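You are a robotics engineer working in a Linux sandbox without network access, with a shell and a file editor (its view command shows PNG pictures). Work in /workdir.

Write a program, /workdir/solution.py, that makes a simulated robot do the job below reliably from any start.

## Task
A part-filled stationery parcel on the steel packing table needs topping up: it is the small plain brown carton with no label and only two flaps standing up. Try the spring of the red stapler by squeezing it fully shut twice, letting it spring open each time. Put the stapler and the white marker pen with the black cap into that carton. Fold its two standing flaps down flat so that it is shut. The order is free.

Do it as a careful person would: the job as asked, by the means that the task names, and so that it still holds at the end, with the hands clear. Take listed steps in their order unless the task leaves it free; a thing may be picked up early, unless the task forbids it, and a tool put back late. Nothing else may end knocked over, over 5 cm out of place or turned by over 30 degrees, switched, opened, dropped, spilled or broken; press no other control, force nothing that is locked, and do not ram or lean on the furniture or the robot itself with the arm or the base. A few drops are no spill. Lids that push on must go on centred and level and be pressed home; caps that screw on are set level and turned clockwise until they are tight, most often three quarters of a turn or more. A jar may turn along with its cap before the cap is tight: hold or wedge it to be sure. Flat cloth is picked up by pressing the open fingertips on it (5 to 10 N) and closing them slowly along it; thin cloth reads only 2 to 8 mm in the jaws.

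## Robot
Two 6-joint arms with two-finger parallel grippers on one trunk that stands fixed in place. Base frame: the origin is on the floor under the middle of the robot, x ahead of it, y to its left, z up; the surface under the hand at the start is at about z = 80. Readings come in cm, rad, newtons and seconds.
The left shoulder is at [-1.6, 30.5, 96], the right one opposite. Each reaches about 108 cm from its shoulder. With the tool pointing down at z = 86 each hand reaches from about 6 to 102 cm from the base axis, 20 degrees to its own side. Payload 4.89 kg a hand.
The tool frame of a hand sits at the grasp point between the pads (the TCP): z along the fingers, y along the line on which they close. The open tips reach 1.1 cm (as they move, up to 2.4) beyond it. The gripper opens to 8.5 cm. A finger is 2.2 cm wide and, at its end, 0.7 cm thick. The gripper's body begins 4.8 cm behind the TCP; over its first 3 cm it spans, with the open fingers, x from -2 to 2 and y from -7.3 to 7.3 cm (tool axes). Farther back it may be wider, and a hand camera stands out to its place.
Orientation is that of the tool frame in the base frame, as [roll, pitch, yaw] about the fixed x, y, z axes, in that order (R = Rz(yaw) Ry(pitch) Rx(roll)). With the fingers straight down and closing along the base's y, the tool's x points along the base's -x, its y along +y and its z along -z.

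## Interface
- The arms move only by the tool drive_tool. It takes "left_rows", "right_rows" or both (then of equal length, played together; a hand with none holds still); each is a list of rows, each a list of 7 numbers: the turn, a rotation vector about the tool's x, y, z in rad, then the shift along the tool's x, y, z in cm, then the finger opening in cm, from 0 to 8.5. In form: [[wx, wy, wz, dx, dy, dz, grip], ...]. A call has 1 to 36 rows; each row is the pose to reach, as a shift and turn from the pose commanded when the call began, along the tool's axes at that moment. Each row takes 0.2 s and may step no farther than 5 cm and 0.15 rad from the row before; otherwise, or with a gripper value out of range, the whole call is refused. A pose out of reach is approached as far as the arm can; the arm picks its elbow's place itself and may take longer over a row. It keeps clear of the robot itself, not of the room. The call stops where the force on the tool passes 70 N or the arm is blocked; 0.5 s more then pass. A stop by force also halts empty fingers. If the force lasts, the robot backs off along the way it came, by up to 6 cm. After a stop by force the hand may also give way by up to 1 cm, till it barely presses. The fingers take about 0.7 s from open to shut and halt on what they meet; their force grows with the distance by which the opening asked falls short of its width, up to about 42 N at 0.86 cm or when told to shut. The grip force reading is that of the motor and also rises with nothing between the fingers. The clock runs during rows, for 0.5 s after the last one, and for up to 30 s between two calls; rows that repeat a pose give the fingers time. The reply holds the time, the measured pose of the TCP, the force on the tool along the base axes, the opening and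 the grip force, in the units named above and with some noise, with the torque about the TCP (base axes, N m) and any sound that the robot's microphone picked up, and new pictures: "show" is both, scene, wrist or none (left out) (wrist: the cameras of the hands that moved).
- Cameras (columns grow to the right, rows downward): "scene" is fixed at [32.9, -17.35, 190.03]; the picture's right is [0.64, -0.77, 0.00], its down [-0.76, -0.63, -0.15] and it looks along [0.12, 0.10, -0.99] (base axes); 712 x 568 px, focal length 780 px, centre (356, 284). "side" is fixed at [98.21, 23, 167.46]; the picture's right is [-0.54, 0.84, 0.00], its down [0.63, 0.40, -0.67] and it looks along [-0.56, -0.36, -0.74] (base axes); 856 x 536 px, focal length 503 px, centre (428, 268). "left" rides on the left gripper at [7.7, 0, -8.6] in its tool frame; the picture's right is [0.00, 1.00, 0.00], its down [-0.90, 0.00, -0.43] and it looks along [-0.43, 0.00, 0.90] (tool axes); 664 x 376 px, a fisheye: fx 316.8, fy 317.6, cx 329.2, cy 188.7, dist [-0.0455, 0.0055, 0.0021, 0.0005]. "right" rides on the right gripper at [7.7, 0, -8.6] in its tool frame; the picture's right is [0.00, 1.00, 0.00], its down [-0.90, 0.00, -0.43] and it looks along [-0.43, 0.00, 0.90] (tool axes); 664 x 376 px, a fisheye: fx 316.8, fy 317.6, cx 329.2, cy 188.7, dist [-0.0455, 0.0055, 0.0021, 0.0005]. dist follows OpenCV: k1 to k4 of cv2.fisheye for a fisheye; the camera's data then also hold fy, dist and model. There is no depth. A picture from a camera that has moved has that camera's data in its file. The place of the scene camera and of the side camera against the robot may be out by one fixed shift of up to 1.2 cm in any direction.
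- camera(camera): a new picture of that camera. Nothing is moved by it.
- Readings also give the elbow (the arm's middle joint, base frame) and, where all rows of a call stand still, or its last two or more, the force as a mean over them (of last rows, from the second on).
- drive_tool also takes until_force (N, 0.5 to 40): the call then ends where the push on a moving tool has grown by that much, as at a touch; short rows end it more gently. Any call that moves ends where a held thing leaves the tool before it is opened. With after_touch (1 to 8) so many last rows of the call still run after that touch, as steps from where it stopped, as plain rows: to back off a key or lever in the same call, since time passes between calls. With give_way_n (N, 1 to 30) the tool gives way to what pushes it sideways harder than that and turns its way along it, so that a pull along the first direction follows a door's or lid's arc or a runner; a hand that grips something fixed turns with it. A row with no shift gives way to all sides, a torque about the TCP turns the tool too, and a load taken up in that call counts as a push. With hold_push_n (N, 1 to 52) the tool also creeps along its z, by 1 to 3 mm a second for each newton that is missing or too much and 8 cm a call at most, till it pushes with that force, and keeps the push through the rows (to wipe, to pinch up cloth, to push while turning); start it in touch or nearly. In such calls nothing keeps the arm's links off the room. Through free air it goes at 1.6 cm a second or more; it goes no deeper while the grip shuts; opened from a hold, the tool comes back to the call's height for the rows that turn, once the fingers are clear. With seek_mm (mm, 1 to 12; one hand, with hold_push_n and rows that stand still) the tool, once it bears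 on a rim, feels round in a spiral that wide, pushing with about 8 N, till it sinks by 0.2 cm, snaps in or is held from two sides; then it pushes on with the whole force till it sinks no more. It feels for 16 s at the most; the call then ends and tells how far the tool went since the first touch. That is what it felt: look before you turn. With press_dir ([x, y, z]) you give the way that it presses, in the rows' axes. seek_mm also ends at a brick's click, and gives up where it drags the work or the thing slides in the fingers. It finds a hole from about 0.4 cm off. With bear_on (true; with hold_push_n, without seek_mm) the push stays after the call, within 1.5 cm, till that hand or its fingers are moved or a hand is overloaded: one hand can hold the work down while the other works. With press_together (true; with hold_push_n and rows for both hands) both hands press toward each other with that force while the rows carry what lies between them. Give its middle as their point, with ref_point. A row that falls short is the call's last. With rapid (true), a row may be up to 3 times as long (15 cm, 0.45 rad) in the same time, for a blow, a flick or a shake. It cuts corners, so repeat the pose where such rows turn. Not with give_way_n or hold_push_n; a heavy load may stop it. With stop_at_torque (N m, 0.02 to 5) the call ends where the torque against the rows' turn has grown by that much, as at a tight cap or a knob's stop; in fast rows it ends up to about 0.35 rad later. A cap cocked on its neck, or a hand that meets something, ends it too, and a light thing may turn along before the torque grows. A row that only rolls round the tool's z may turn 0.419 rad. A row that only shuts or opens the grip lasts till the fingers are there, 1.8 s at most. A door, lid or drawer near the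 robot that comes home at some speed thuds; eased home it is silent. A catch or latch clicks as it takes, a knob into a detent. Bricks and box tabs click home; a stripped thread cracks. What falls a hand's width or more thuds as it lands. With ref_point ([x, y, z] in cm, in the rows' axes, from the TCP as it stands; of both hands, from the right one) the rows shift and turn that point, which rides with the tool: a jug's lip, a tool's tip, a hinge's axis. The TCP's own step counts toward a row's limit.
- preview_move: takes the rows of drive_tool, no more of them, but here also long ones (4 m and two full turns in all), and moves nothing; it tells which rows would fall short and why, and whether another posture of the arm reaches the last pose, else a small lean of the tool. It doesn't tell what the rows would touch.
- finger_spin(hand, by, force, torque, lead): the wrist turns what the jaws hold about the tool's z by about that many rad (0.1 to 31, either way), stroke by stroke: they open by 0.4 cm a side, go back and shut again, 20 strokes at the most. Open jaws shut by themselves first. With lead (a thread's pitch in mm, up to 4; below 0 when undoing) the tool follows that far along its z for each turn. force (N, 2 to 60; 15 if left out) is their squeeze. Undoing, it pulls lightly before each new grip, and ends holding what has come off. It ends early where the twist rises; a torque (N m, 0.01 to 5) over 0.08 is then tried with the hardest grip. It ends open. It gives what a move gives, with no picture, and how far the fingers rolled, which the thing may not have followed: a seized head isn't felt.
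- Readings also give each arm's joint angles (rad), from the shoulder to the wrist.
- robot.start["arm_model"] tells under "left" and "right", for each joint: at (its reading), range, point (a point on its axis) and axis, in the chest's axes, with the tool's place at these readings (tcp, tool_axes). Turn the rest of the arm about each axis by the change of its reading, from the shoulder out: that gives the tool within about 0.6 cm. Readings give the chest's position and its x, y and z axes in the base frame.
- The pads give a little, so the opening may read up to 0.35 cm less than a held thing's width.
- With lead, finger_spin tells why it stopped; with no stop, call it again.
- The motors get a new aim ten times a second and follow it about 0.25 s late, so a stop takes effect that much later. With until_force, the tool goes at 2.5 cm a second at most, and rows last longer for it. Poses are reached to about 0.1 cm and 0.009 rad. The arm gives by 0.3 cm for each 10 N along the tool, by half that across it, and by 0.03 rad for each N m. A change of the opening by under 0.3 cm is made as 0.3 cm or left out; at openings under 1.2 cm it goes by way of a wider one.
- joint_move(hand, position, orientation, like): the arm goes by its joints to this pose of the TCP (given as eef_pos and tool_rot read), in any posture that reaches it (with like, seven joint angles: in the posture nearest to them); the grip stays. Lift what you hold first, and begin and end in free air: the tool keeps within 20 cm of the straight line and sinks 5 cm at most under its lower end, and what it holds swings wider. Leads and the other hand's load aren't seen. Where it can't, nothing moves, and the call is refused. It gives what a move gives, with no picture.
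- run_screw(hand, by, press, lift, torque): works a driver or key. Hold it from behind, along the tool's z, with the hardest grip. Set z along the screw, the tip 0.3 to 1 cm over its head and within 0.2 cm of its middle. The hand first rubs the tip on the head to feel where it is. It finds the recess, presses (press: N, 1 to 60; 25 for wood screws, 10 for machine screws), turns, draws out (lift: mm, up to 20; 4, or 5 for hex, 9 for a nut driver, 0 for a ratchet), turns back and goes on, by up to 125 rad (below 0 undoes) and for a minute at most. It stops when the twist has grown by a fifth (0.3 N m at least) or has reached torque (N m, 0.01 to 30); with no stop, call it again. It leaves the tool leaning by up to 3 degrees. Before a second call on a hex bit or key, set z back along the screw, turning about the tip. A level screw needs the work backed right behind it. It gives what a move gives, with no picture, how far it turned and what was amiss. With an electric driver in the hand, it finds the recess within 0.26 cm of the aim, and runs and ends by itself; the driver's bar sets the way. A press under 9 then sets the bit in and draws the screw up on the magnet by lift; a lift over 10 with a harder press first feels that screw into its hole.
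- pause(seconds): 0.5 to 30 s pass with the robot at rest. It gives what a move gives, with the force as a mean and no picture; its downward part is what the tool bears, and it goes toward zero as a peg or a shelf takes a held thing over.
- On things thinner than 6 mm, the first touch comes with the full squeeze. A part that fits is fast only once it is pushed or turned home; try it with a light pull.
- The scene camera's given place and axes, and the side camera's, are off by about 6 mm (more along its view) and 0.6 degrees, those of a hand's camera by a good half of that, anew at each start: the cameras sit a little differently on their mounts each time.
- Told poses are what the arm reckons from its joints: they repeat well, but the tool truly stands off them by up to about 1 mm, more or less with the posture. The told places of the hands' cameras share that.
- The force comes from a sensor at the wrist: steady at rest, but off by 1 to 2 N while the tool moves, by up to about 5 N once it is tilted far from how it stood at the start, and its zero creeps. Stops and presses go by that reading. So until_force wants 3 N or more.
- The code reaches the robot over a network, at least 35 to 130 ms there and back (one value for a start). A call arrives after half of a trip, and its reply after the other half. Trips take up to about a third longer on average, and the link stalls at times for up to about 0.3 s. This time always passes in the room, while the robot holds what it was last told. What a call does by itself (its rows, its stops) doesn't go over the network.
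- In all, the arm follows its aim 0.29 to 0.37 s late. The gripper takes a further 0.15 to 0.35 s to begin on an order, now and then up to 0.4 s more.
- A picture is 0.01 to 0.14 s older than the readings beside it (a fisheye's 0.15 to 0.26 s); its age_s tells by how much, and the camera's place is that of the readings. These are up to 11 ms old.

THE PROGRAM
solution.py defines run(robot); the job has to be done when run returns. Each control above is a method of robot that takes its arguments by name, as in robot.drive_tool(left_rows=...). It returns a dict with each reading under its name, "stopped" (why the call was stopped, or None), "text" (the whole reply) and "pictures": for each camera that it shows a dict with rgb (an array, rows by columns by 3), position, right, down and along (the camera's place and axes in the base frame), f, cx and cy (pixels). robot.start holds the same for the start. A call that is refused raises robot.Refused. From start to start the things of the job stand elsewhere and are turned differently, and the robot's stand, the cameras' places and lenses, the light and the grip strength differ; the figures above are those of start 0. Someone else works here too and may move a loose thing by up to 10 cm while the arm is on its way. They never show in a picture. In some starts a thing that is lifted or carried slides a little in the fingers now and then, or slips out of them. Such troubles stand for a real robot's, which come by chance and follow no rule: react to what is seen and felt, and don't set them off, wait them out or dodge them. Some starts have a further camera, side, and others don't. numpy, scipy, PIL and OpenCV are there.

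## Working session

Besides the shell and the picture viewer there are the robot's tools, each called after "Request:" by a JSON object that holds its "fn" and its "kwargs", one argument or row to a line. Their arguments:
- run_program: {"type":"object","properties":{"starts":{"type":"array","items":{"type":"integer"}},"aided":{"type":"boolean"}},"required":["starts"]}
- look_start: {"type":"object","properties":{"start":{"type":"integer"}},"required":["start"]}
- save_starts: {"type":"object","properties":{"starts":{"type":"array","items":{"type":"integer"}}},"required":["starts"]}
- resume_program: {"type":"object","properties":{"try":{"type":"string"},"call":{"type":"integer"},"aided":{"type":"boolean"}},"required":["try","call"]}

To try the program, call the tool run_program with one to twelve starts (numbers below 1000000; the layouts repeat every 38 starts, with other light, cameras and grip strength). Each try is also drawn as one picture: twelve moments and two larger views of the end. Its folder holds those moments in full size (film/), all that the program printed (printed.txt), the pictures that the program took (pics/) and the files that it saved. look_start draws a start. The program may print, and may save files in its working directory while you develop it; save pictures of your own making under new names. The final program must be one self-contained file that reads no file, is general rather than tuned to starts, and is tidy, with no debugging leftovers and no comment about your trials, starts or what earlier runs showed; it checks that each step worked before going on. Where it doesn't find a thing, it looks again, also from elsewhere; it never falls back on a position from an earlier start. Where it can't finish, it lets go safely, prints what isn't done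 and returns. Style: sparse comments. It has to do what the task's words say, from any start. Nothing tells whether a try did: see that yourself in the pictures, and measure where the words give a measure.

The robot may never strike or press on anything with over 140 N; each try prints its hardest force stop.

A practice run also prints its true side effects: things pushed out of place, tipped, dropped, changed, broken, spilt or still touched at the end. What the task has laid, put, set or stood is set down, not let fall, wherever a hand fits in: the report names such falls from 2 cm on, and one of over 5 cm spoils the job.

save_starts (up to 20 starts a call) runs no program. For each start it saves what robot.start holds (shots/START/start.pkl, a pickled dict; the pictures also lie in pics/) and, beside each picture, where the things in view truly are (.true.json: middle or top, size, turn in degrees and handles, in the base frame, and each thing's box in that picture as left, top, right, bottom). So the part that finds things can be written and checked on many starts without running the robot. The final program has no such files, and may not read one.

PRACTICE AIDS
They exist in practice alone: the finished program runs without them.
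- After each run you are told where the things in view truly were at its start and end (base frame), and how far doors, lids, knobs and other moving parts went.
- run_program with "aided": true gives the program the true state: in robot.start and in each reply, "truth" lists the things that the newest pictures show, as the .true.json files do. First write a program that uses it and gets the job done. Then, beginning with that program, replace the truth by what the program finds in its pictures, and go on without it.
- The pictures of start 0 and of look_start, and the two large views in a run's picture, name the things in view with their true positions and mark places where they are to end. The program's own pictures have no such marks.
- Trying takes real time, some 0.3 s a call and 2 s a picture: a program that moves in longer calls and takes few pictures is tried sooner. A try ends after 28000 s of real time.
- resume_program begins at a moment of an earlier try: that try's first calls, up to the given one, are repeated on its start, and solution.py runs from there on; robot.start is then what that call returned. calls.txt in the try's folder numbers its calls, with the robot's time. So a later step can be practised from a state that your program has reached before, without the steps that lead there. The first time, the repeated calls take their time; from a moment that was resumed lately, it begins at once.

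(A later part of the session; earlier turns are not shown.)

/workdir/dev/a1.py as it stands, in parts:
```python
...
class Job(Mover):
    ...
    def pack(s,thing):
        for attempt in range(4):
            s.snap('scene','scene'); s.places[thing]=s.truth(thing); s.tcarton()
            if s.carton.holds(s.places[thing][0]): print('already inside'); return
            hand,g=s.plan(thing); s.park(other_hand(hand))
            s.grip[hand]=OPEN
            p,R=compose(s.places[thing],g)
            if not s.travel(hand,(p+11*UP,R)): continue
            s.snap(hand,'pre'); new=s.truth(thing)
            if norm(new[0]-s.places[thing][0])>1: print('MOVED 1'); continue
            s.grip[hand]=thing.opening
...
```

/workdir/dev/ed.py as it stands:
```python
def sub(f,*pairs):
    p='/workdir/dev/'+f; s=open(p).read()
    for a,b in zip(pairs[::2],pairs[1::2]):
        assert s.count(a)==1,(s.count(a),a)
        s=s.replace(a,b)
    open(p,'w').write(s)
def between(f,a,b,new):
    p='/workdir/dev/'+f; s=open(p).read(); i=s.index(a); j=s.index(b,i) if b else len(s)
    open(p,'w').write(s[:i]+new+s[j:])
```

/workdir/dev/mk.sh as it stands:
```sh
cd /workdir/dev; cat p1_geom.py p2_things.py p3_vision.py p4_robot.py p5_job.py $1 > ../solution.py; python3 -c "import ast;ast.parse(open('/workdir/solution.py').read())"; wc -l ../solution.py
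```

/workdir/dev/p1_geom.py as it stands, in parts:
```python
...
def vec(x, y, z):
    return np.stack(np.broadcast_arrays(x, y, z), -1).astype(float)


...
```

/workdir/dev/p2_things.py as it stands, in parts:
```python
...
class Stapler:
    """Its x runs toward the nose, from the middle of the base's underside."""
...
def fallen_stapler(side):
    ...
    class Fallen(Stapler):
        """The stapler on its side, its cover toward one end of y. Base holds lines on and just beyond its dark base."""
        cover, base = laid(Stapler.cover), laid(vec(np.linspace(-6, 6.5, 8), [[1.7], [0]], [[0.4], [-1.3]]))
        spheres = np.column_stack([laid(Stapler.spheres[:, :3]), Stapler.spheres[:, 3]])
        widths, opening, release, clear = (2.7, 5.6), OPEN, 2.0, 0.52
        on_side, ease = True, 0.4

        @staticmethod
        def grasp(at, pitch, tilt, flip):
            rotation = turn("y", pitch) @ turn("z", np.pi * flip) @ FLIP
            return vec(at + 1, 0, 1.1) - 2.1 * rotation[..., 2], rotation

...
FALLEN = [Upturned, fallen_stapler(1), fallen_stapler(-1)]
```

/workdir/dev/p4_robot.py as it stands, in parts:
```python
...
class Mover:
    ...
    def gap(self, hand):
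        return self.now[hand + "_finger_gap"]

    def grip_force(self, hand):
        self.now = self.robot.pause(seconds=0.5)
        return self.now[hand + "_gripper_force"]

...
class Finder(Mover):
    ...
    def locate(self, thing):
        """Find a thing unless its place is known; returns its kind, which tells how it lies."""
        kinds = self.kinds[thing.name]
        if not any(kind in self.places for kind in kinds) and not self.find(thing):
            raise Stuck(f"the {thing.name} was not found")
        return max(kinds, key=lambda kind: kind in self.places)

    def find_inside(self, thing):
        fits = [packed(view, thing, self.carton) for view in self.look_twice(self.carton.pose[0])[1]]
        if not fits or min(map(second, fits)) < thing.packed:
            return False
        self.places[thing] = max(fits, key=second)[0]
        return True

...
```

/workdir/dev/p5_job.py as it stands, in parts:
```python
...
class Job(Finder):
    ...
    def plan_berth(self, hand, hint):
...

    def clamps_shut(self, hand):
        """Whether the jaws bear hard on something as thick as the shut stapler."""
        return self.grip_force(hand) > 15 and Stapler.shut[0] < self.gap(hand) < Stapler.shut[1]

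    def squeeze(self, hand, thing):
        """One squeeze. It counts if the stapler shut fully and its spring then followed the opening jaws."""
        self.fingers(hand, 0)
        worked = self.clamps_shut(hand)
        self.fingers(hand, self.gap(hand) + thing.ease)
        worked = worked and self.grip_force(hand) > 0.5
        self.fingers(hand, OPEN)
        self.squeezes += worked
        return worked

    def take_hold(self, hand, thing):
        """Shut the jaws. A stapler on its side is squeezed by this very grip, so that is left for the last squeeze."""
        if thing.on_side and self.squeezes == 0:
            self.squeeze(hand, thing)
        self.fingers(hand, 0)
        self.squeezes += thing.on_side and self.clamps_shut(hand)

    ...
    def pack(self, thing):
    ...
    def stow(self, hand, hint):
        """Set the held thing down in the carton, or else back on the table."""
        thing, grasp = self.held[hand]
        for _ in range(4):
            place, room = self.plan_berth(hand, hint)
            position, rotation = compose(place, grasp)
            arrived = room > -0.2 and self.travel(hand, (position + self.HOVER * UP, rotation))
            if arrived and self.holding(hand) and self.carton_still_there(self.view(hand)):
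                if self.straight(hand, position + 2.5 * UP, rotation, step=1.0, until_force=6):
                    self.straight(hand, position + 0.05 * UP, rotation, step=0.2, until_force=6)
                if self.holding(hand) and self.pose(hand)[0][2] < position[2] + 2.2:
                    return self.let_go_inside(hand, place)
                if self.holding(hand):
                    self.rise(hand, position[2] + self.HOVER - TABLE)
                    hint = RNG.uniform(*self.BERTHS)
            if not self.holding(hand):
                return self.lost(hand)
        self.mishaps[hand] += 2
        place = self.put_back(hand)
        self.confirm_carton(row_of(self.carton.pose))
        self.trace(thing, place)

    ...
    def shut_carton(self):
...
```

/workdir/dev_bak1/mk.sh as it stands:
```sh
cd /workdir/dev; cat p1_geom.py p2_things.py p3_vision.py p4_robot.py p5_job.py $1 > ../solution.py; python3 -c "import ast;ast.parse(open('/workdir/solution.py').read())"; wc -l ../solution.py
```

```bash
cd /workdir/dev; cat > x1.py <<'EOF'
from ed import *
sub('p2_things.py',
    "        on_side, ease = True, 0.4\n", "        on_side, grips, shut, ease = True, 1.2, (4.0, 5.0), 0.4\n",
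    "return vec(at + 1, 0, 1.1)", "return vec(at - 0.3, 0, 1.1)")
sub('p5_job.py',
    """    def clamps_shut(self, hand):
        \"\"\"Whether the jaws bear hard on something as thick as the shut stapler.\"\"\"
        return self.grip_force(hand) > 15 and Stapler.shut[0] < self.gap(hand) < Stapler.shut[1]
""", """    def clamps_shut(self, hand, thing):
        \"\"\"Whether the jaws bear hard on something as thick as the shut stapler.\"\"\"
        return self.grip_force(hand) > 15 and thing.shut[0] < self.gap(hand) < thing.shut[1]
""",
    "worked = self.clamps_shut(hand)", "worked = self.clamps_shut(hand, thing)",
    "thing.on_side and self.clamps_shut(hand)", "thing.on_side and self.clamps_shut(hand, thing)",
    """        for _ in range(4):
            place, room = self.plan_berth(hand, hint)""", """        for attempt in range(4):
            place, room = self.plan_berth(hand, hint)""",
    "< position[2] + 2.2:", "< position[2] + 2.7 + 0.6 * attempt:",
)
EOF
python3 x1.py; ls ../runs | tail -8; ls ../runs/029*; cat ../runs/029_start36/out.txt | head -300
```

```text
028_start0
028_start21
029_start11
029_start333
029_start334
029_start36
029_start5
029_start7
../runs/029_start11:
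calls.txt
film
film.png
log.pkl
out.txt
pics
printed.txt
solution.py

../runs/029_start333:
calls.txt
film
film.png
log.pkl
out.txt
pics
printed.txt
solution.py

../runs/029_start334:
calls.txt
film
film.png
log.pkl
out.txt
pics
printed.txt
solution.py

../runs/029_start36:
calls.txt
film
film.png
log.pkl
out.txt
pics
printed.txt
solution.py

../runs/029_start5:
calls.txt
film
film.png
log.pkl
out.txt
pics
printed.txt
solution.py

../runs/029_start7:
calls.txt
film
film.png
log.pkl
out.txt
pics
printed.txt
solution.py
> find carton t=0
 pic 0 scene 
 pic 1 side 
 > confirm carton [ 51.55 -38.06   0.11] t=10
  pic 2 right [51.39, -39.14, 127.1]
  pic 3 right [51.76, -37.05, 127.01]
  fit_carton [ 51.55 -38.06   0.11] 7 1.57 = ([ 51.1  -37.04   0.09] 0.94 0.28)
  fit_carton [ 51.55 -38.06   0.11] 7 1.57 = ([ 50.65 -38.2    0.08] 0.95 0.35)
  merge right () ([ 51.1  -37.04   0.09] [ 50.65 -38.2    0.08]) = [ 50.88 -37.62   0.08]
  fit_flaps (([ 51.1  -37.04   0.08]) ([ 50.65 -38.2    0.08])) -0.27 0.70 = (0.03 0.11)
 < confirm True
< find True
> find marker t=25
 > confirm marker [55.53 -9.78 -1.59] t=25
  pic 4 right [52.82, -8.04, 124.05]
  pic 5 right [54.85, -13.73, 123.99]
  refit marker [54.45 -9.56 -1.6 ] = ([54.45 -9.57 -1.6 ] 0.71)
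  refit marker [54.45 -9.56 -1.6 ] = ([54.42 -9.58 -1.58] 0.73)
  refit marker [54.45 -9.56  1.54] = ([56.45 -8.81  1.74] 0.13)
  refit marker [54.45 -9.56  1.54] = ([53.75 -9.26  1.34] 0.22)
  refit marker [54.42 -9.57 -1.58] = ([54.45 -9.56 -1.6 ] 0.71)
  refit marker [54.42 -9.57 -1.58] = ([54.43 -9.58 -1.58] 0.73)
  refit marker [54.42 -9.57  1.56] = ([56.42 -8.79  1.76] 0.13)
  refit marker [54.42 -9.57  1.56] = ([56.18 -8.78  1.76] 0.22)
  refit marker [ 54.07 -17.48   1.49] = ([ 54.5  -17.73   1.63] 0.44)
  refit marker [ 54.07 -17.48   1.49] = ([ 54.05 -17.48   1.5 ] 0.45)
  refit marker [ 54.07 -17.48   4.64] = ([ 52.45 -17.28   4.7 ] 0.06)
  refit marker [ 54.07 -17.48   4.64] = ([ 55.62 -17.52   4.44] 0.08)
  merge right () ([54.45 -9.57 -1.6 ] [54.42 -9.58 -1.58]) = [54.43 -9.58 -1.59]
 < confirm True
< find True
> find stapler t=38
 > confirm stapler [ 46.51 -11.23   1.63] t=38
  pic 6 right [47.6, -14.05, 124.03]
  pic 7 right [45.39, -8.43, 124.09]
  refit stapler [ 45.8  -10.81   1.63] = ([ 45.8  -10.81   1.63] 0.96)
  refit stapler [ 45.8  -10.81   1.63] = ([ 45.68 -10.77   1.63] 0.95)
  refit stapler [ 45.8  -10.81   4.77] = ([ 45.84 -11.13   4.79] 0.85)
  refit stapler [ 45.8  -10.81   4.77] = ([ 45.72 -11.01   4.75] 0.86)
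  refit stapler [ 45.68 -10.76   1.63] = ([ 45.8  -10.81   1.63] 0.96)
  refit stapler [ 45.68 -10.76   1.63] = ([ 45.68 -10.77   1.63] 0.95)
  refit stapler [ 45.68 -10.76   4.77] = ([ 45.84 -11.12   4.79] 0.85)
  refit stapler [ 45.68 -10.76   4.77] = ([ 45.72 -11.01   4.75] 0.86)
  refit stapler [ 45.72 -10.73   1.62] = ([ 45.8  -10.81   1.63] 0.96)
  refit stapler [ 45.72 -10.73   1.62] = ([ 45.68 -10.77   1.63] 0.95)
  refit stapler [ 45.72 -10.73   4.77] = ([ 45.84 -11.12   4.79] 0.85)
  refit stapler [ 45.72 -10.73   4.77] = ([ 45.72 -11.01   4.75] 0.86)
  merge right () ([ 45.8  -10.81   1.63] [ 45.68 -10.77   1.63]) = [ 45.74 -10.79   1.63]
 < confirm True
< find True
> pack marker t=50
 plan_grasp marker = (left ([ 0.99 -0.    1.91]) ([0.99 0.   1.91]) [-2.49 -0.41  0.67  0.8 ])
 > pick_up left marker ([ 0.99 -0.    1.91]) ([0.99 0.   1.91]) t=50
  > close_in left marker ([ 0.99 -0.    1.91]) 4.40 t=50
   pic 8 left [54.43, -10.5, 93.93]
   refit marker [54.43 -9.58 -1.59] = ([54.46 -9.44 -1.58] 0.71)
   still_there left marker = True
   pic 9 left [54.45, -10.51, 87.29]
   refit marker [54.46 -9.44 -1.58] = ([54.41 -9.32 -1.58] 0.69)
   still_there left marker = True
  < close_in True
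 < pick_up True
 > stow left [-2.49 -0.41  0.67  0.8 ] t=79
  plan_berth left [-2.49 -0.41  0.67  0.8 ] = (([ 52.81 -39.15  86.5 ]) 1.13)
  # truth marker pen [54.5, -9.3, 80.9] -92.0 -> [52.8, -39.1, 103.4] -135.0 17
  pic 10 left [51.67, -39.43, 105.33]
  fit_carton [ 50.88 -37.62   0.08] 11 0.50 = ([ 50.14 -37.33   0.08] 0.49 0.51)
  carton_still_there  = True
  > let_go_inside left ([ 52.81 -39.15  86.5 ]) t=94
   # truth marker pen [52.8, -39.1, 103.4] -135.0 -> [52.9, -39.2, 86.5] -135.0 19
   pic 11 left [51.68, -39.42, 105.35]
   packed marker = (([ 52.12 -39.72  86.5 ]) 0.56)
  < let_go_inside None
 < stow None
< pack None
> pack stapler t=104
 plan_grasp stapler = (right ([-0.38  0.    4.71]) ([-0.38  0.    4.71]) [ 0.59 -0.81  0.46 -1.  ])
 > pick_up right stapler ([-0.38  0.    4.71]) ([-0.38  0.    4.71]) t=104
  > close_in right stapler ([-0.38  0.    4.71]) 6.20 t=104
   pic 12 right [45.72, -11.08, 95.78]
   refit stapler [ 45.74 -10.79   1.63] = ([ 45.62 -10.94   1.62] 0.78)
   still_there right stapler = True
   pic 13 right [45.67, -11.3, 89.24]
   refit stapler [ 45.62 -10.94   1.62] = ([ 45.6  -10.92   1.63] 0.72)
   still_there right stapler = True
  < close_in True
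 < pick_up True
 > try_spring right t=136
  > meet right t=136
   plan_meeting right = ((([ 48.33 -10.54  87.92]) ([ 48.32  -4.25 100.5 ]) ([ 48.79 -12.45  93.18])) 1.29)
   ! t=144 right [44.46, -12.46, 90.03] [-0.8, 1.0, 0.7] 0.0 ['stopped in row 20 (right hand): the held thing left the tool; the commanded pose is now th']
   travel right ([ 44.51 -12.62  89.76]) = False
  < meet None
  > lost right t=144
   > trace stapler ([ 48.27 -10.36  88.21]) t=147
    > find stapler t=147
     # truth stapler [45.8, -10.6, 81.6] -87.0 -> [51.9, -5.8, 81.6] -173.0 0
     pic 14 scene 
     pic 15 side 
     > confirm stapler [52.58 -6.28  0.15] t=152
      pic 16 right [51.14, -3.46, 124.19]
      pic 17 right [53.82, -8.97, 123.93]
      refit stapler [51.79 -5.9   0.14] = ([51.78 -5.9   0.14] 0.93)
      refit stapler [51.79 -5.9   0.14] = ([51.79 -6.03  0.12] 0.96)
      refit stapler [51.79 -5.9   3.28] = ([51.62 -5.94  3.21] 0.93)
      refit stapler [51.79 -5.9   3.28] = ([51.65 -6.06  3.35] 0.89)
      refit stapler [51.79 -6.03  0.13] = ([51.78 -5.9   0.14] 0.93)
      refit stapler [51.79 -6.03  0.13] = ([51.79 -6.03  0.12] 0.96)
      refit stapler [51.79 -6.03  3.27] = ([51.62 -5.94  3.21] 0.93)
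      refit stapler [51.79 -6.03  3.27] = ([51.64 -6.06  3.35] 0.89)
      refit stapler [51.78 -6.01  0.12] = ([51.78 -5.89  0.14] 0.93)
      refit stapler [51.78 -6.01  0.12] = ([51.79 -6.03  0.12] 0.96)
      refit stapler [51.78 -6.01  3.27] = ([51.62 -5.94  3.21] 0.93)
      refit stapler [51.78 -6.01  3.27] = ([51.64 -6.06  3.35] 0.89)
      refit stapler [51.9  -5.4   3.13] = ([51.88 -5.42  3.12] 0.46)
      refit stapler [51.9  -5.4   3.13] = ([51.49 -4.56  3.2 ] 0.43)
      refit stapler [51.9  -5.4   6.27] = ([51.84 -7.22  6.25] 0.39)
      refit stapler [51.9  -5.4   6.27] = ([51.74 -6.92  6.22] 0.48)
      refit stapler [51.72 -6.91 -0.07] = ([51.84 -7.22 -0.03] 0.39)
      refit stapler [51.72 -6.91 -0.07] = ([51.74 -6.92 -0.07] 0.48)
      refit stapler [51.72 -6.91  3.07] = ([51.87 -5.41  3.13] 0.46)
      refit stapler [51.72 -6.91  3.07] = ([51.58 -4.91  3.21] 0.34)
      refit stapler [51.63 -4.89  0.36] = ([51.8  -5.46  0.26] 0.49)
      refit stapler [51.63 -4.89  0.36] = ([51.37 -4.59  0.34] 0.44)
      refit stapler [51.63 -4.89  3.5 ] = ([51.91 -6.89  3.41] 0.32)
      refit stapler [51.63 -4.89  3.5 ] = ([51.73 -6.55  3.43] 0.44)
      merge right () ([51.78 -5.9   0.14] [51.79 -6.03  0.12]) = [51.79 -5.96  0.13]
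     < confirm True
    < find True
   < trace None
  < lost None
 < try_spring False
 plan_grasp stapler = (right ([-0.29  0.    4.76]) ([-0.29  0.    4.76]) [ 0.75 -1.39  0.66  0.79])
 > pick_up right stapler ([-0.29  0.    4.76]) ([-0.29  0.    4.76]) t=164
  > close_in right stapler ([-0.29  0.    4.76]) 6.20 t=164
   pic 18 right [51.56, -6.1, 95.76]
   refit stapler [51.79 -5.96  0.13] = ([51.6  -6.03  0.13] 0.82)
   still_there right stapler = True
   pic 19 right [51.31, -6.02, 89.27]
   refit stapler [51.6  -6.03  0.13] = ([51.64 -6.11  0.15] 0.75)
   still_there right stapler = True
  < close_in True
 < pick_up True
 > try_spring right t=192
  > meet right t=192
   plan_meeting right = ((([ 51.32 -11.    91.01]) ([ 49.7   -2.62 102.77]) ([47.22 -8.19 93.61])) 2.36)
   ! t=199 right [47.24, -9.41, 99.17] [-0.7, 0.4, -0.1] 0.0 ['heard: thud', 'stopped in row 13 (right hand): the held thing left the tool; the commanded pose is now th']
   travel right ([ 47.99 -13.55  93.26]) = False
  < meet None
  > lost right t=199
   > trace stapler ([48.37 -9.4  94.54]) t=201
    > find stapler t=201
     # truth stapler [51.9, -5.8, 81.6] -173.0 -> [54.0, -6.0, 81.9] 128.0 91
     pic 20 scene 
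     pic 21 side 
     > confirm stapler [56.4  -4.57  2.48] t=208
      pic 22 right [54.87, -8.7, 123.91]
      pic 23 right [54.74, -2.73, 123.94]
      refit stapler [56.01 -4.7  -0.92] = ([56.   -4.71 -0.92] 0.65)
      refit stapler [56.01 -4.7  -0.92] = ([56.57 -3.68 -0.74] 0.50)
      refit stapler [56.01 -4.7   2.22] = ([56.52 -4.2   2.42] 0.53)
      refit stapler [56.01 -4.7   2.22] = ([55.68 -4.14  2.23] 0.63)
      refit stapler [55.69 -4.15  2.23] = ([56.56 -4.23  2.43] 0.53)
      refit stapler [55.69 -4.15  2.23] = ([55.68 -4.14  2.23] 0.63)
      refit stapler [55.69 -4.15  5.37] = ([56.   -4.71  5.36] 0.65)
      refit stapler [55.69 -4.15  5.37] = ([56.57 -3.68  5.54] 0.50)
      refit stapler [55.71 -4.12  2.2 ] = ([56.4  -4.08  2.4 ] 0.52)
      refit stapler [55.71 -4.12  2.2 ] = ([55.68 -4.14  2.23] 0.63)
      refit stapler [55.71 -4.12  5.34] = ([56.   -4.71  5.37] 0.65)
      refit stapler [55.71 -4.12  5.34] = ([56.57 -3.69  5.54] 0.50)
      refit stapler [54.81 -5.37 -0.9 ] = ([54.81 -5.37 -0.9 ] 0.86)
      refit stapler [54.81 -5.37 -0.9 ] = ([54.65 -5.5  -0.91] 0.88)
      refit stapler [54.81 -5.37  2.24] = ([56.81 -3.37  2.18] 0.39)
      refit stapler [54.81 -5.37  2.24] = ([56.81 -3.37  2.22] 0.62)
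      refit stapler [54.65 -5.5  -0.91] = ([54.81 -5.37 -0.9 ] 0.86)
      refit stapler [54.65 -5.5  -0.91] = ([54.65 -5.5  -0.91] 0.88)
      refit stapler [54.65 -5.5   2.23] = ([56.65 -3.64  2.12] 0.32)
      refit stapler [54.65 -5.5   2.23] = ([56.65 -3.5   2.19] 0.46)
      refit stapler [54.65 -5.48 -0.91] = ([54.82 -5.37 -0.9 ] 0.86)
      refit stapler [54.65 -5.48 -0.91] = ([54.65 -5.5  -0.91] 0.88)
      refit stapler [54.65 -5.48  2.24] = ([56.65 -3.64  2.12] 0.32)
      refit stapler [54.65 -5.48  2.24] = ([56.65 -3.48  2.19] 0.46)
      refit stapler [54.85 -5.43  2.49] = ([54.84 -5.44  2.49] 0.73)
      refit stapler [54.85 -5.43  2.49] = ([54.67 -5.64  2.49] 0.71)
      refit stapler [54.85 -5.43  5.63] = ([56.85 -3.43  5.7 ] 0.41)
      refit stapler [54.85 -5.43  5.63] = ([56.85 -3.43  5.65] 0.59)
      refit stapler [54.64 -5.65  2.49] = ([54.84 -5.43  2.49] 0.73)
      refit stapler [54.64 -5.65  2.49] = ([54.67 -5.63  2.49] 0.71)
      refit stapler [54.64 -5.65  5.63] = ([56.4  -3.65  5.79] 0.33)
      refit stapler [54.64 -5.65  5.63] = ([56.55 -3.65  5.72] 0.40)
      refit stapler [54.71 -5.6   2.49] = ([54.84 -5.43  2.49] 0.73)
      refit stapler [54.71 -5.6   2.49] = ([54.68 -5.62  2.49] 0.71)
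      refit stapler [54.71 -5.6   5.63] = ([56.47 -3.6   5.77] 0.34)
      refit stapler [54.71 -5.6   5.63] = ([56.71 -3.6   5.68] 0.43)
      merge right () ([54.81 -5.37 -0.9 ] [54.65 -5.5  -0.91]) = [54.73 -5.44 -0.91]
     < confirm True
    < find True
   < trace None
  < lost None
 < try_spring False
 plan_grasp stapler = (right ([0.37 0.   3.1 ]) ([0.37 0.   3.1 ]) [ 2.29 -0.39  0.16  0.49])
 > pick_up right stapler ([0.37 0.   3.1 ]) ([0.37 0.   3.1 ]) t=222
  > close_in right stapler ([0.37 0.   3.1 ]) 8.50 t=222
   pic 24 right [54.99, -5.67, 94.13]
   refit stapler [54.73 -5.44 -0.91] = ([54.61 -5.8  -0.91] 0.86)
   still_there right stapler = True
   pic 25 right [54.84, -6.17, 87.61]
   refit stapler [54.61 -5.8  -0.91] = ([55.05 -5.97 -0.87] 0.67)
   still_there right stapler = True
  < close_in True
  > squeeze right stapler t=253
   ! t=256 right [55.28, -6.16, 83.36] [-1.6, -1.1, 6.0] 4.72 ['heard: thud']
   grip_force right = 38.30
     gap 4.72 F [-1.3 -0.8  5.5] other 8.48 
   clamps_shut right = True
   grip_force right = 6.20
     gap 4.91 F [-0.7 -0.1  0.5] other 8.48 
  < squeeze True
  ! t=266 right [55.31, -6.16, 83.52] [-1.4, -1.1, 5.4] 4.72 ['heard: thud']
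  grip_force right = 37.50
    gap 4.72 F [-1.3 -1.2  5.4] other 8.48 
  clamps_shut right = True
 < pick_up True
 > try_spring right t=270
 < try_spring True
 > stow right [ 2.29 -0.39  0.16  0.49] t=270
  plan_berth right [ 2.29 -0.39  0.16  0.49] = (([ 50.4  -38.35  85.6 ]) -0.06)
  # truth stapler [54.0, -6.0, 81.9] 128.0 -> [51.5, -38.3, 103.9] -43.0 91
  pic 26 right [50.14, -38.04, 105.64]
  fit_carton [ 50.88 -37.62   0.08] 11 0.50 = ([ 50.84 -37.5    0.08] 0.44 0.29)
  carton_still_there  = True
  ! t=289 right [50.12, -38.2, 91.05] [0.7, 0.8, -0.3] 4.72 ['stopped in row 5 (right hand): the force on the tool changed by as much as was asked; the ']
  straight right [ 50.14 -38.1   88.75] = False
  plan_berth right [2.34 0.56 0.68 0.33] = (([ 50.54 -38.19  85.6 ]) -0.06)
  pic 27 right [50.31, -37.93, 105.67]
  fit_carton [ 50.88 -37.62   0.08] 11 0.50 = ([ 50.92 -37.5    0.08] 0.46 0.29)
  carton_still_there  = True
  ! t=303 right [50.33, -38.0, 91.46] [0.8, 0.3, 0.4] 4.72 ['stopped in row 16 (right hand): the force on the tool changed by as much as was asked; the']
  straight right [ 50.28 -37.93  91.2 ] = False
  plan_berth right [-2.49 -0.77  0.83 -0.  ] = (([ 50.25 -38.51  85.6 ]) -0.06)
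  # truth stapler [51.7, -38.3, 103.8] -44.0 -> [51.5, -38.6, 103.8] -43.0 90
  pic 28 right [50.01, -38.23, 105.75]
  fit_carton [ 50.88 -37.62   0.08] 11 0.50 = ([ 50.91 -37.57   0.08] 0.48 0.30)
  carton_still_there  = True
  ! t=317 right [50.04, -38.3, 91.48] [1.2, 0.6, -1.9] 4.72 ['stopped in row 16 (right hand): the force on the tool changed by as much as was asked; the']
  straight right [ 49.99 -38.25  91.2 ] = False
  plan_berth right [ 2.71  0.12 -0.92 -0.01] = (([ 50.4  -38.33  85.6 ]) -0.06)
  pic 29 right [50.14, -38.06, 105.71]
  fit_carton [ 50.88 -37.62   0.08] 11 0.50 = ([ 50.92 -37.56   0.07] 0.46 0.32)
  carton_still_there  = True
  ! t=331 right [50.19, -38.12, 91.48] [1.2, 0.2, -0.3] 4.72 ['stopped in row 16 (right hand): the force on the tool changed by as much as was asked; the']
  straight right [ 50.14 -38.07  91.2 ] = False
  > put_back right t=334
   ! t=348 right [44.73, -10.21, 85.2] [0.2, -0.3, -1.8] 4.68 ['stopped in row 21 (right hand): the force on the tool changed by as much as was asked; the']
   straight right [ 44.71 -10.19  83.2 ] = False
  < put_back ([44.77 -9.84 82.1 ])
  # truth stapler [51.6, -38.4, 103.8] -44.0 -> [43.8, -9.5, 81.9] 81.0 91
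  pic 30 right [50.59, -38.55, 123.99]
  pic 31 right [51.06, -36.57, 124.05]
  fit_carton [ 50.88 -37.62   0.08] 7 1.57 = ([ 50.8  -37.71   0.07] 0.94 0.35)
  fit_carton [ 50.88 -37.62   0.08] 7 1.57 = ([ 51.03 -37.69   0.07] 0.92 0.40)
  merge right () ([ 50.8  -37.71   0.07] [ 51.03 -37.69   0.07]) = [ 50.92 -37.7    0.07]
  fit_flaps (([ 50.8  -37.71   0.07]) ([ 51.03 -37.69   0.07])) -0.27 0.70 = (0.03 0.12)
  > trace stapler ([44.77 -9.84 82.1 ]) t=365
   > find stapler t=365
    pic 32 scene 
    pic 33 side 
    > confirm stapler [ 46.95 -10.25   1.55] t=369
     pic 34 right [45.73, -7.52, 123.93]
     pic 35 right [48.11, -12.99, 124.01]
     refit stapler [46.69 -9.63  1.6 ] = ([46.71 -9.58  1.59] 0.64)
     refit stapler [46.69 -9.63  1.6 ] = ([ 47.14 -10.69   1.61] 0.50)
     refit stapler [46.69 -9.63  4.74] = ([46.95 -9.96  4.69] 0.48)
     refit stapler [46.69 -9.63  4.74] = ([ 46.34 -10.17   4.78] 0.65)
     refit stapler [ 46.34 -10.18  -1.51] = ([46.96 -9.95 -1.59] 0.49)
     refit stapler [ 46.34 -10.18  -1.51] = ([ 46.34 -10.16  -1.51] 0.65)
     refit stapler [ 46.34 -10.18   1.63] = ([46.71 -9.58  1.59] 0.64)
     refit stapler [ 46.34 -10.18   1.63] = ([ 47.14 -10.69   1.61] 0.50)
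     refit stapler [ 46.37 -10.16  -1.46] = ([46.96 -9.95 -1.59] 0.49)
     refit stapler [ 46.37 -10.16  -1.46] = ([ 46.33 -10.16  -1.51] 0.65)
     refit stapler [ 46.37 -10.16   1.68] = ([46.71 -9.57  1.59] 0.64)
     refit stapler [ 46.37 -10.16   1.68] = ([ 47.14 -10.69   1.61] 0.50)
     refit stapler [44.7  -9.7  -1.73] = ([44.7  -9.72 -1.73] 0.86)
     refit stapler [44.7  -9.7  -1.73] = ([44.75 -9.65 -1.76] 0.86)
     refit stapler [44.7  -9.7   1.41] = ([46.7  -9.41  1.61] 0.31)
     refit stapler [44.7  -9.7   1.41] = ([ 46.7  -10.33   1.21] 0.36)
     refit stapler [44.76 -9.64 -1.76] = ([44.7  -9.72 -1.73] 0.86)
     refit stapler [44.76 -9.64 -1.76] = ([44.75 -9.65 -1.76] 0.86)
     refit stapler [44.76 -9.64  1.38] = ([ 46.76 -10.46   1.21] 0.30)
     refit stapler [44.76 -9.64  1.38] = ([ 46.75 -10.35   1.2 ] 0.37)
     refit stapler [44.67 -9.6  -1.74] = ([44.7  -9.71 -1.73] 0.86)
     refit stapler [44.67 -9.6  -1.74] = ([44.75 -9.65 -1.76] 0.86)
     refit stapler [44.67 -9.6   1.4 ] = ([ 46.67 -10.46   1.2 ] 0.30)
     refit stapler [44.67 -9.6   1.4 ] = ([ 46.67 -10.35   1.2 ] 0.37)
     refit stapler [44.61 -9.81  1.64] = ([44.6  -9.81  1.64] 0.72)
     refit stapler [44.61 -9.81  1.64] = ([44.64 -9.76  1.64] 0.75)
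     refit stapler [44.61 -9.81  4.78] = ([46.61 -9.68  4.98] 0.29)
     refit stapler [44.61 -9.81  4.78] = ([46.61 -9.44  4.98] 0.30)
     refit stapler [44.64 -9.76  1.64] = ([44.6  -9.8   1.64] 0.72)
     refit stapler [44.64 -9.76  1.64] = ([44.64 -9.75  1.64] 0.75)
```

```bash
cd /workdir; ls runs | tr '\n' ' '; echo; sed -n 160,185p runs/013_start11/calls.txt | cut -c1-160; cat runs/013_start11/printed.txt | tail -20
```

```text
003_start0 004_start0 005_start0 006_start1 006_start11 006_start13 006_start16 006_start19 006_start23 006_start26 006_start30 006_start36 006_start37 006_start4 006_start7 007_start26 008_start13 008_start26 008_start36 009_start13 009_start26 009_start36 010_start1 010_start16 010_start19 010_start22 010_start36 010_start7 011_start1 011_start16 011_start22 012_start1 012_start23 012_start37 012_start4 013_start1 013_start11 013_start30 013_start37 014_start1 014_start12 014_start14 014_start27 014_start30 014_start37 015_start11 016_start11 017_start11 018_start11 019_start1 019_start13 019_start27 020_start1 020_start12 020_start27 021_start116 021_start117 021_start118 021_start119 021_start121 021_start122 021_start123 021_start124 021_start125 021_start129 021_start130 021_start131 026_start119 026_start210 026_start213 026_start249 026_start278 027_start322 027_start323 027_start326 027_start328 027_start329 027_start330 027_start332 027_start333 027_start334 027_start335 027_start336 027_start337 028_start0 028_start21 029_start11 029_start333 029_start334 029_start36 029_start5 029_start7 
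160 433.6 s drive_tool
161 440.6 s drive_tool
162 440.8 s camera
163 445.1 s drive_tool
164 445.2 s camera
165 448.6 s drive_tool
166 451.2 s drive_tool
167 453.9 s drive_tool
168 459.0 s drive_tool
169 461.5 s drive_tool
170 465.9 s drive_tool
171 470.9 s drive_tool
172 471.0 s camera
173 474.8 s drive_tool
174 478.6 s drive_tool
175 478.7 s camera
176 482.6 s drive_tool
177 486.1 s drive_tool
178 486.3 s camera
179 486.5 s camera
180 490.8 s drive_tool
181 490.9 s camera
182 494.7 s drive_tool
183 498.5 s drive_tool
184 498.6 s camera
185 502.6 s drive_tool
Trouble: the stapler fell and was not found again
Not done: pack the stapler, fold the flaps shut
```

```bash
cd /workdir; for r in 015 016 017 018; do echo $r; head -3 runs/${r}_start11/calls.txt; head -5 runs/${r}_start11/out.txt; done; cat > dev/late.py <<'EOF'

# DEV: begin with the stapler's packing
def _work(s):
    s.fixed = ["scene"]; s.errors["scene"] = np.zeros(3); s.locate(Carton); s.find_inside(Pen); s.kinds[Stapler.name] += FALLEN
    s.homes = {"stapler": np.array([60.8, 22, 0]), "marker": np.array([66.8, 38.5, 0])}
    s.pack(Stapler); s.shut_carton(); s.todo = []
Job.work = _work
EOF
sh dev/mk.sh "trace.py late.py"
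```

```text
015
1 3.4 s drive_tool
2 8.5 s drive_tool
3 8.7 s camera
> find carton t=471
 pic 0 left [45.05, 24.99, 125.08]
 > confirm carton [ 47.84 -22.86  -1.53] t=480
  pic 1 right [47.97, -23.88, 124.03]
  pic 2 right [47.69, -21.87, 124.03]
016
1 3.4 s drive_tool
2 8.5 s drive_tool
3 8.7 s camera
> find carton t=471
 pic 0 scene 
017
1 3.4 s drive_tool
2 8.5 s drive_tool
3 8.7 s camera
> find carton t=471
 pic 0 scene 
 > confirm carton [49.76 -0.78  0.06] t=477
  pic 1 right [50.27, -1.61, 127.0]
  pic 2 right [49.23, 0.09, 127.06]
018
1 3.4 s drive_tool
2 8.5 s drive_tool
3 8.7 s camera
> find carton t=471
 pic 0 scene 
 > confirm carton [49.76 -0.78  0.06] t=477
  pic 1 right [50.37, -1.58, 127.1]
  pic 2 right [49.27, 0.06, 126.98]
1458 ../solution.py
```

Request:
{"fn": "resume_program", "kwargs": {
  "try": "013_start11",
  "call": 172,
  "aided": true
}}

```text
start 11: the program ran to its end; ended at 989 s after 162 calls; force stops 0; side effects: none; picture: runs/030_start11/film.png
truly, at the start (base frame, cm): stapler arm middle [60.8, 22.1, 84.1], turned to -0.0 degrees (shut 0.0, open 9.0); stapler middle [60.8, 22.0, 81.6], turned 110.0 degrees; plain parcel carton top [50.7, -0.4, 80.6], turned -86.0 degrees; marker pen middle [66.8, 38.5, 80.9], turned -143.0 degrees; plain parcel carton front flap middle [41.2, -1.1, 104.8], turned to 1.7 degrees (shut 90.0, open -10.0); plain parcel carton back flap middle [60.0, 0.3, 104.8], turned to 3.4 degrees (shut 90.0, open -10.0); plain parcel carton right flap middle [51.4, -8.9, 95.6], turned to 168.0 degrees (shut 90.0, open -10.0); plain parcel carton left flap middle [50.0, 8.1, 95.6], turned to 168.0 degrees (shut 90.0, open -10.0); long parcel carton left flap middle [48.2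, -38.9, 104.9], turned to 1.4 degrees (shut 90.0, open -10.0); plain parcel carton middle [50.7, -0.4, 90.1], turned -86.0 degrees; brown tape roll middle [50.7, -0.4, 83.1], turned -90.0 degrees; long parcel carton front flap middle [37.8, -48.5, 104.7], turned to -10.0 degrees (shut 90.0, open -10.0)
truly, at the end (base frame, cm): stapler arm middle [48.8, 0.2, 87.0], turned to -0.0 degrees (shut 0.0, open 9.0); stapler middle [49.2, 0.2, 89.5], turned -46.0 degrees; marker pen middle [53.0, 1.5, 86.4], turned 145.0 degrees; plain parcel carton front flap middle [46.0, -0.8, 99.9], turned to 90.1 degrees (shut 90.0, open -10.0); plain parcel carton back flap middle [55.4, 0.0, 99.9], turned to 90.0 degrees (shut 90.0, open -10.0); long parcel carton front flap middle [37.8, -48.5, 104.7], turned to -10.0 degrees (shut 90.0, open -10.0); long parcel carton right flap middle [49.6, -56.4, 104.9], turned to 0.0 degrees (shut 90.0, open -10.0); long parcel carton left flap middle [48.2, -38.9, 104.9], turned to 1.4 degrees (shut 90.0, open -10.0); long parcel carton back flap middle [59.7, -46.7, 104.8], turned to -7.0 degrees (shut 90.0, open -10.0); long parcel carton middle [48.9, -47.6, 90.1], turned -85.0 degrees
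truly, parts that move: stapler arm turns from 0 (shut) to 9 (open) degrees: -0 at the start, -0 to 9 on the way, -0 at the end; plain parcel carton front flap turns from 90 (shut) to -10 (open) degrees: 1.7 at the start, 1.7 to 90.1 on the way, 90.1 at the end; plain parcel carton back flap turns from 90 (shut) to -10 (open) degrees: 3.4 at the start, 3.4 to 90.1 on the way, 90 at the end; plain parcel carton right flap turns from 90 (shut) to -10 (open) degrees: 168 at the start, 168 to 168.1 on the way, 168.1 at the end; plain parcel carton left flap turns from 90 (shut) to -10 (open) degrees: 168 at the start, 168 to 168.1 on the way, 168.1 at the end; long parcel carton left flap turns from 90 (shut) to -10 (open) degrees: 1.4 at the start, 1.4 to 1.4 on the way, 1.4 at the end; long parcel carton front flap turns from 90 (shut) to -10 (open) degrees: -10 at the start, -10 to -10 on the way, -10 at the end; long parcel carton right flap turns from 90 (shut) to -10 (open) degrees: 0 at the start, 0 to 0 on the way, 0 at the end
The stapler left the hand at the carton and is nowhere on the table; it is taken to lie hidden inside.
Done.
```

```bash
cd /workdir; grep -v "refit\|fit_carton" runs/030_start11/out.txt | cut -c1-220
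```

```text
> find carton t=471
 pic 0 scene 
 > confirm carton [49.76 -0.76  0.06] t=477
  pic 1 right [50.2, -1.58, 127.0]
  pic 2 right [49.24, 0.13, 127.0]
  merge right () ([50.98  0.06  0.08] [50.57 -0.57  0.08]) = [50.77 -0.25  0.08]
  fit_flaps (([50.98  0.06  0.08]) ([50.57 -0.57  0.08])) -0.27 0.70 = (0.02 0.06)
 < confirm True
< find True
> find_inside marker t=494
 pic 3 right [50.28, 0.55, 123.97]
 pic 4 right [51.28, -1.16, 124.03]
 packed marker = (([52.43  1.96 86.5 ]) 0.49)
 packed marker = (([53.34  1.36 86.5 ]) 0.44)
< find_inside True
> pack stapler t=504
 > find stapler t=504
  > confirm stapler [51.09 27.35  1.54] t=504
   pic 5 left [51.03, 24.37, 124.08]
   pic 6 left [51.18, 30.35, 124.07]
   merge left () ([52.18 26.69  1.53] [51.53 28.23  1.52]) = [51.86 27.46  1.53]
  < confirm True
 < find True
 plan_grasp stapler = (left ([-0.21  0.    4.78]) ([-0.21  0.    4.78]) [2.35 1.18 0.74 0.65])
 > pick_up left stapler ([-0.21  0.    4.78]) ([-0.21  0.    4.78]) t=526
  > close_in left stapler ([-0.21  0.    4.78]) 6.20 t=526
   pic 7 left [51.78, 27.22, 95.68]
   still_there left stapler = True
   pic 8 left [51.66, 26.9, 89.32]
   still_there left stapler = True
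  < close_in True
 < pick_up True
 > try_spring left t=547
  > meet left t=547
   plan_meeting left = ((([57.83 15.92 98.72]) ([ 52.16  10.98 112.87]) ([ 55.99  16.25 104.01])) 1.96)
   > squeeze right stapler t=574
    ! t=576 right [56.05, 16.63, 104.56] [-2.1, -4.8, 2.8] 4.79 ['heard: thud']
    grip_force right = 35.90
    # truth stapler [51.9, 27.7, 84.0] -91.0 -> [58.2, 18.9, 101.3] 38.0 122
    pic 9 right [56.05, 16.63, 104.56]
      gap 4.79 F [-1.9 -4.8  2.9] other 3.76 now 9.0 pivot [-5.13 -0.17  2.63] handle [ 5.27 -0.26  1.81]
    clamps_shut right stapler = True
    grip_force right = 2.50
    pic 10 right [56.07, 16.69, 104.33]
      gap 5.85 F [-1.2 -4.6 -2.2] other 3.76 now 4.2 pivot [-5.17 -0.11  2.6 ] handle [ 5.14 -0.3   0.92]
   < squeeze True
   > squeeze right stapler t=584
    ! t=586 right [56.04, 16.61, 104.53] [-0.7, -5.9, 1.5] 4.67 ['heard: thud']
    grip_force right = 37.00
    pic 11 right [56.04, 16.61, 104.52]
      gap 4.67 F [-0.5 -5.9  1.3] other 3.76 now 9.0 pivot [-5.17 -0.08  2.7 ] handle [ 5.1  -0.27  1.62]
    clamps_shut right stapler = True
    grip_force right = 3.10
    pic 12 right [56.06, 16.64, 104.28]
      gap 5.66 F [-0.9 -4.9 -2. ] other 3.76 now 4.6 pivot [-5.21 -0.12  2.67] handle [ 5.07 -0.31  0.86]
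   < squeeze True
  < meet None
 < try_spring True
 > stow left [2.35 1.18 0.74 0.65] t=609
  plan_berth left [2.35 1.18 0.74 0.65] = (([48.71 -0.45 85.6 ]) 1.13)
  # truth stapler [58.2, 19.0, 101.3] 38.0 -> [48.3, 0.1, 106.3] -44.0 175
  pic 13 left [48.81, -0.59, 107.3]
  carton_still_there  = True
  > let_go_inside left ([48.71 -0.45 85.6 ]) t=628
   # truth stapler [48.3, 0.1, 106.3] -44.0 -> [49.2, 0.2, 89.5] -46.0 168
   pic 14 left [48.85, -0.61, 107.38]
   packed stapler = (None 0)
   > trace stapler ([48.71 -0.45 85.6 ]) t=637
    > find_inside stapler t=637
     pic 15 right [51.24, -1.16, 123.99]
     pic 16 right [50.23, 0.6, 124.02]
     packed stapler = (None 0)
     packed stapler = (None 0)
    < find_inside False
    > find stapler t=659
     pic 17 scene 
     > confirm stapler [ 58.87 -63.92   1.73] t=665
      pic 18 right [60.71, -61.49, 124.02]
      pic 19 right [57.1, -66.32, 124.03]
     < confirm False
     > confirm stapler [ 86.85 -47.14   2.92] t=678
      pic 20 right [75.24, -49.3, 124.01]
      pic 21 right [74.47, -43.34, 124.09]
     < confirm False
     pic 22 left [45.09, 25.05, 124.97]
     > confirm stapler [ 79.19 -41.46   0.24] t=705
      pic 23 right [69.51, -44.04, 127.0]
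      pic 24 right [72.87, -39.02, 126.99]
     < confirm False
     > confirm stapler [77.39 60.13  1.92] t=724
      pic 25 left [74.78, 56.55, 124.03]
      pic 26 left [72.16, 61.89, 124.03]
     < confirm False
     pic 27 right [44.89, -24.99, 124.9]
     > confirm stapler [71.61 -2.97 -1.74] t=758
      pic 28 right [61.92, -5.16, 126.94]
      pic 29 right [63.98, -10.94, 126.94]
     < confirm False
     > confirm stapler [84.6  49.23 -0.34] t=774
      pic 30 left [73.43, 45.27, 127.17]
      pic 31 left [71.75, 51.01, 126.94]
     < confirm False
     pic 32 left [35.88, -4.92, 124.83]
     > confirm stapler [ 90.48 -18.6   -0.33] t=809
      pic 33 right [72.97, -20.49, 123.9]
      pic 34 right [73.33, -26.44, 123.98]
     < confirm False
     > confirm stapler [66.18 -8.37 -0.23] t=829
      pic 35 right [65.42, -12.19, 127.0]
      pic 36 right [63.51, -6.47, 127.0]
     < confirm False
     pic 37 left [39.96, 51.95, 125.0]
     > confirm stapler [92.86 46.45  0.04] t=857
      pic 38 left [72.16, 48.41, 126.93]
      pic 39 left [73.64, 42.56, 126.96]
     < confirm False
     > confirm stapler [71.85  0.17  1.76] t=873
      pic 40 left [60.2, 4.64, 126.93]
      pic 41 left [59.82, 10.67, 126.95]
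     < confirm False
     pic 42 right [40.04, -52.05, 125.06]
    < find False
    > find_inside stapler t=900
     pic 43 right [50.42, 0.59, 123.9]
     pic 44 right [51.23, -1.18, 124.04]
     packed stapler = (None 0)
     packed stapler = (None 0)
    < find_inside False
   < trace None
  < let_go_inside None
 < stow None
< pack None
> shut_carton  t=914
 > fold 1 0.35 t=914
  ! t=941 left [54.59, 0.04, 102.37] [-0.7, -0.2, 0.2] 0.0 ['heard: thud', 'stopped in row 13 (left hand): the force on the tool changed by as much as was asked; the ']
  straight left [ 54.6    0.04 101.9 ] = False
 < fold None
 > fold -1 0.35 t=944
  ! t=966 right [46.98, -0.51, 102.41] [-0.3, 0.0, 0.8] 0.0 ['stopped in row 13 (right hand): the force on the tool changed by as much as was asked; the']
  straight right [ 46.95  -0.55 101.9 ] = False
 < fold None
 pic 45 right [50.35, 0.59, 124.01]
 pic 46 right [51.26, -1.13, 124.02]
 lid_opening  = 0.25
 lid_opening  = 0.25
< shut_carton None
> withdraw  t=980
< withdraw None
END carton [50.77 -0.25  0.08] [0.14 0.08] {'left': array([0.35, 0.69, 0.33]), 'right': array([ 0.34, -0.15, -0.07])} cpu 73
```

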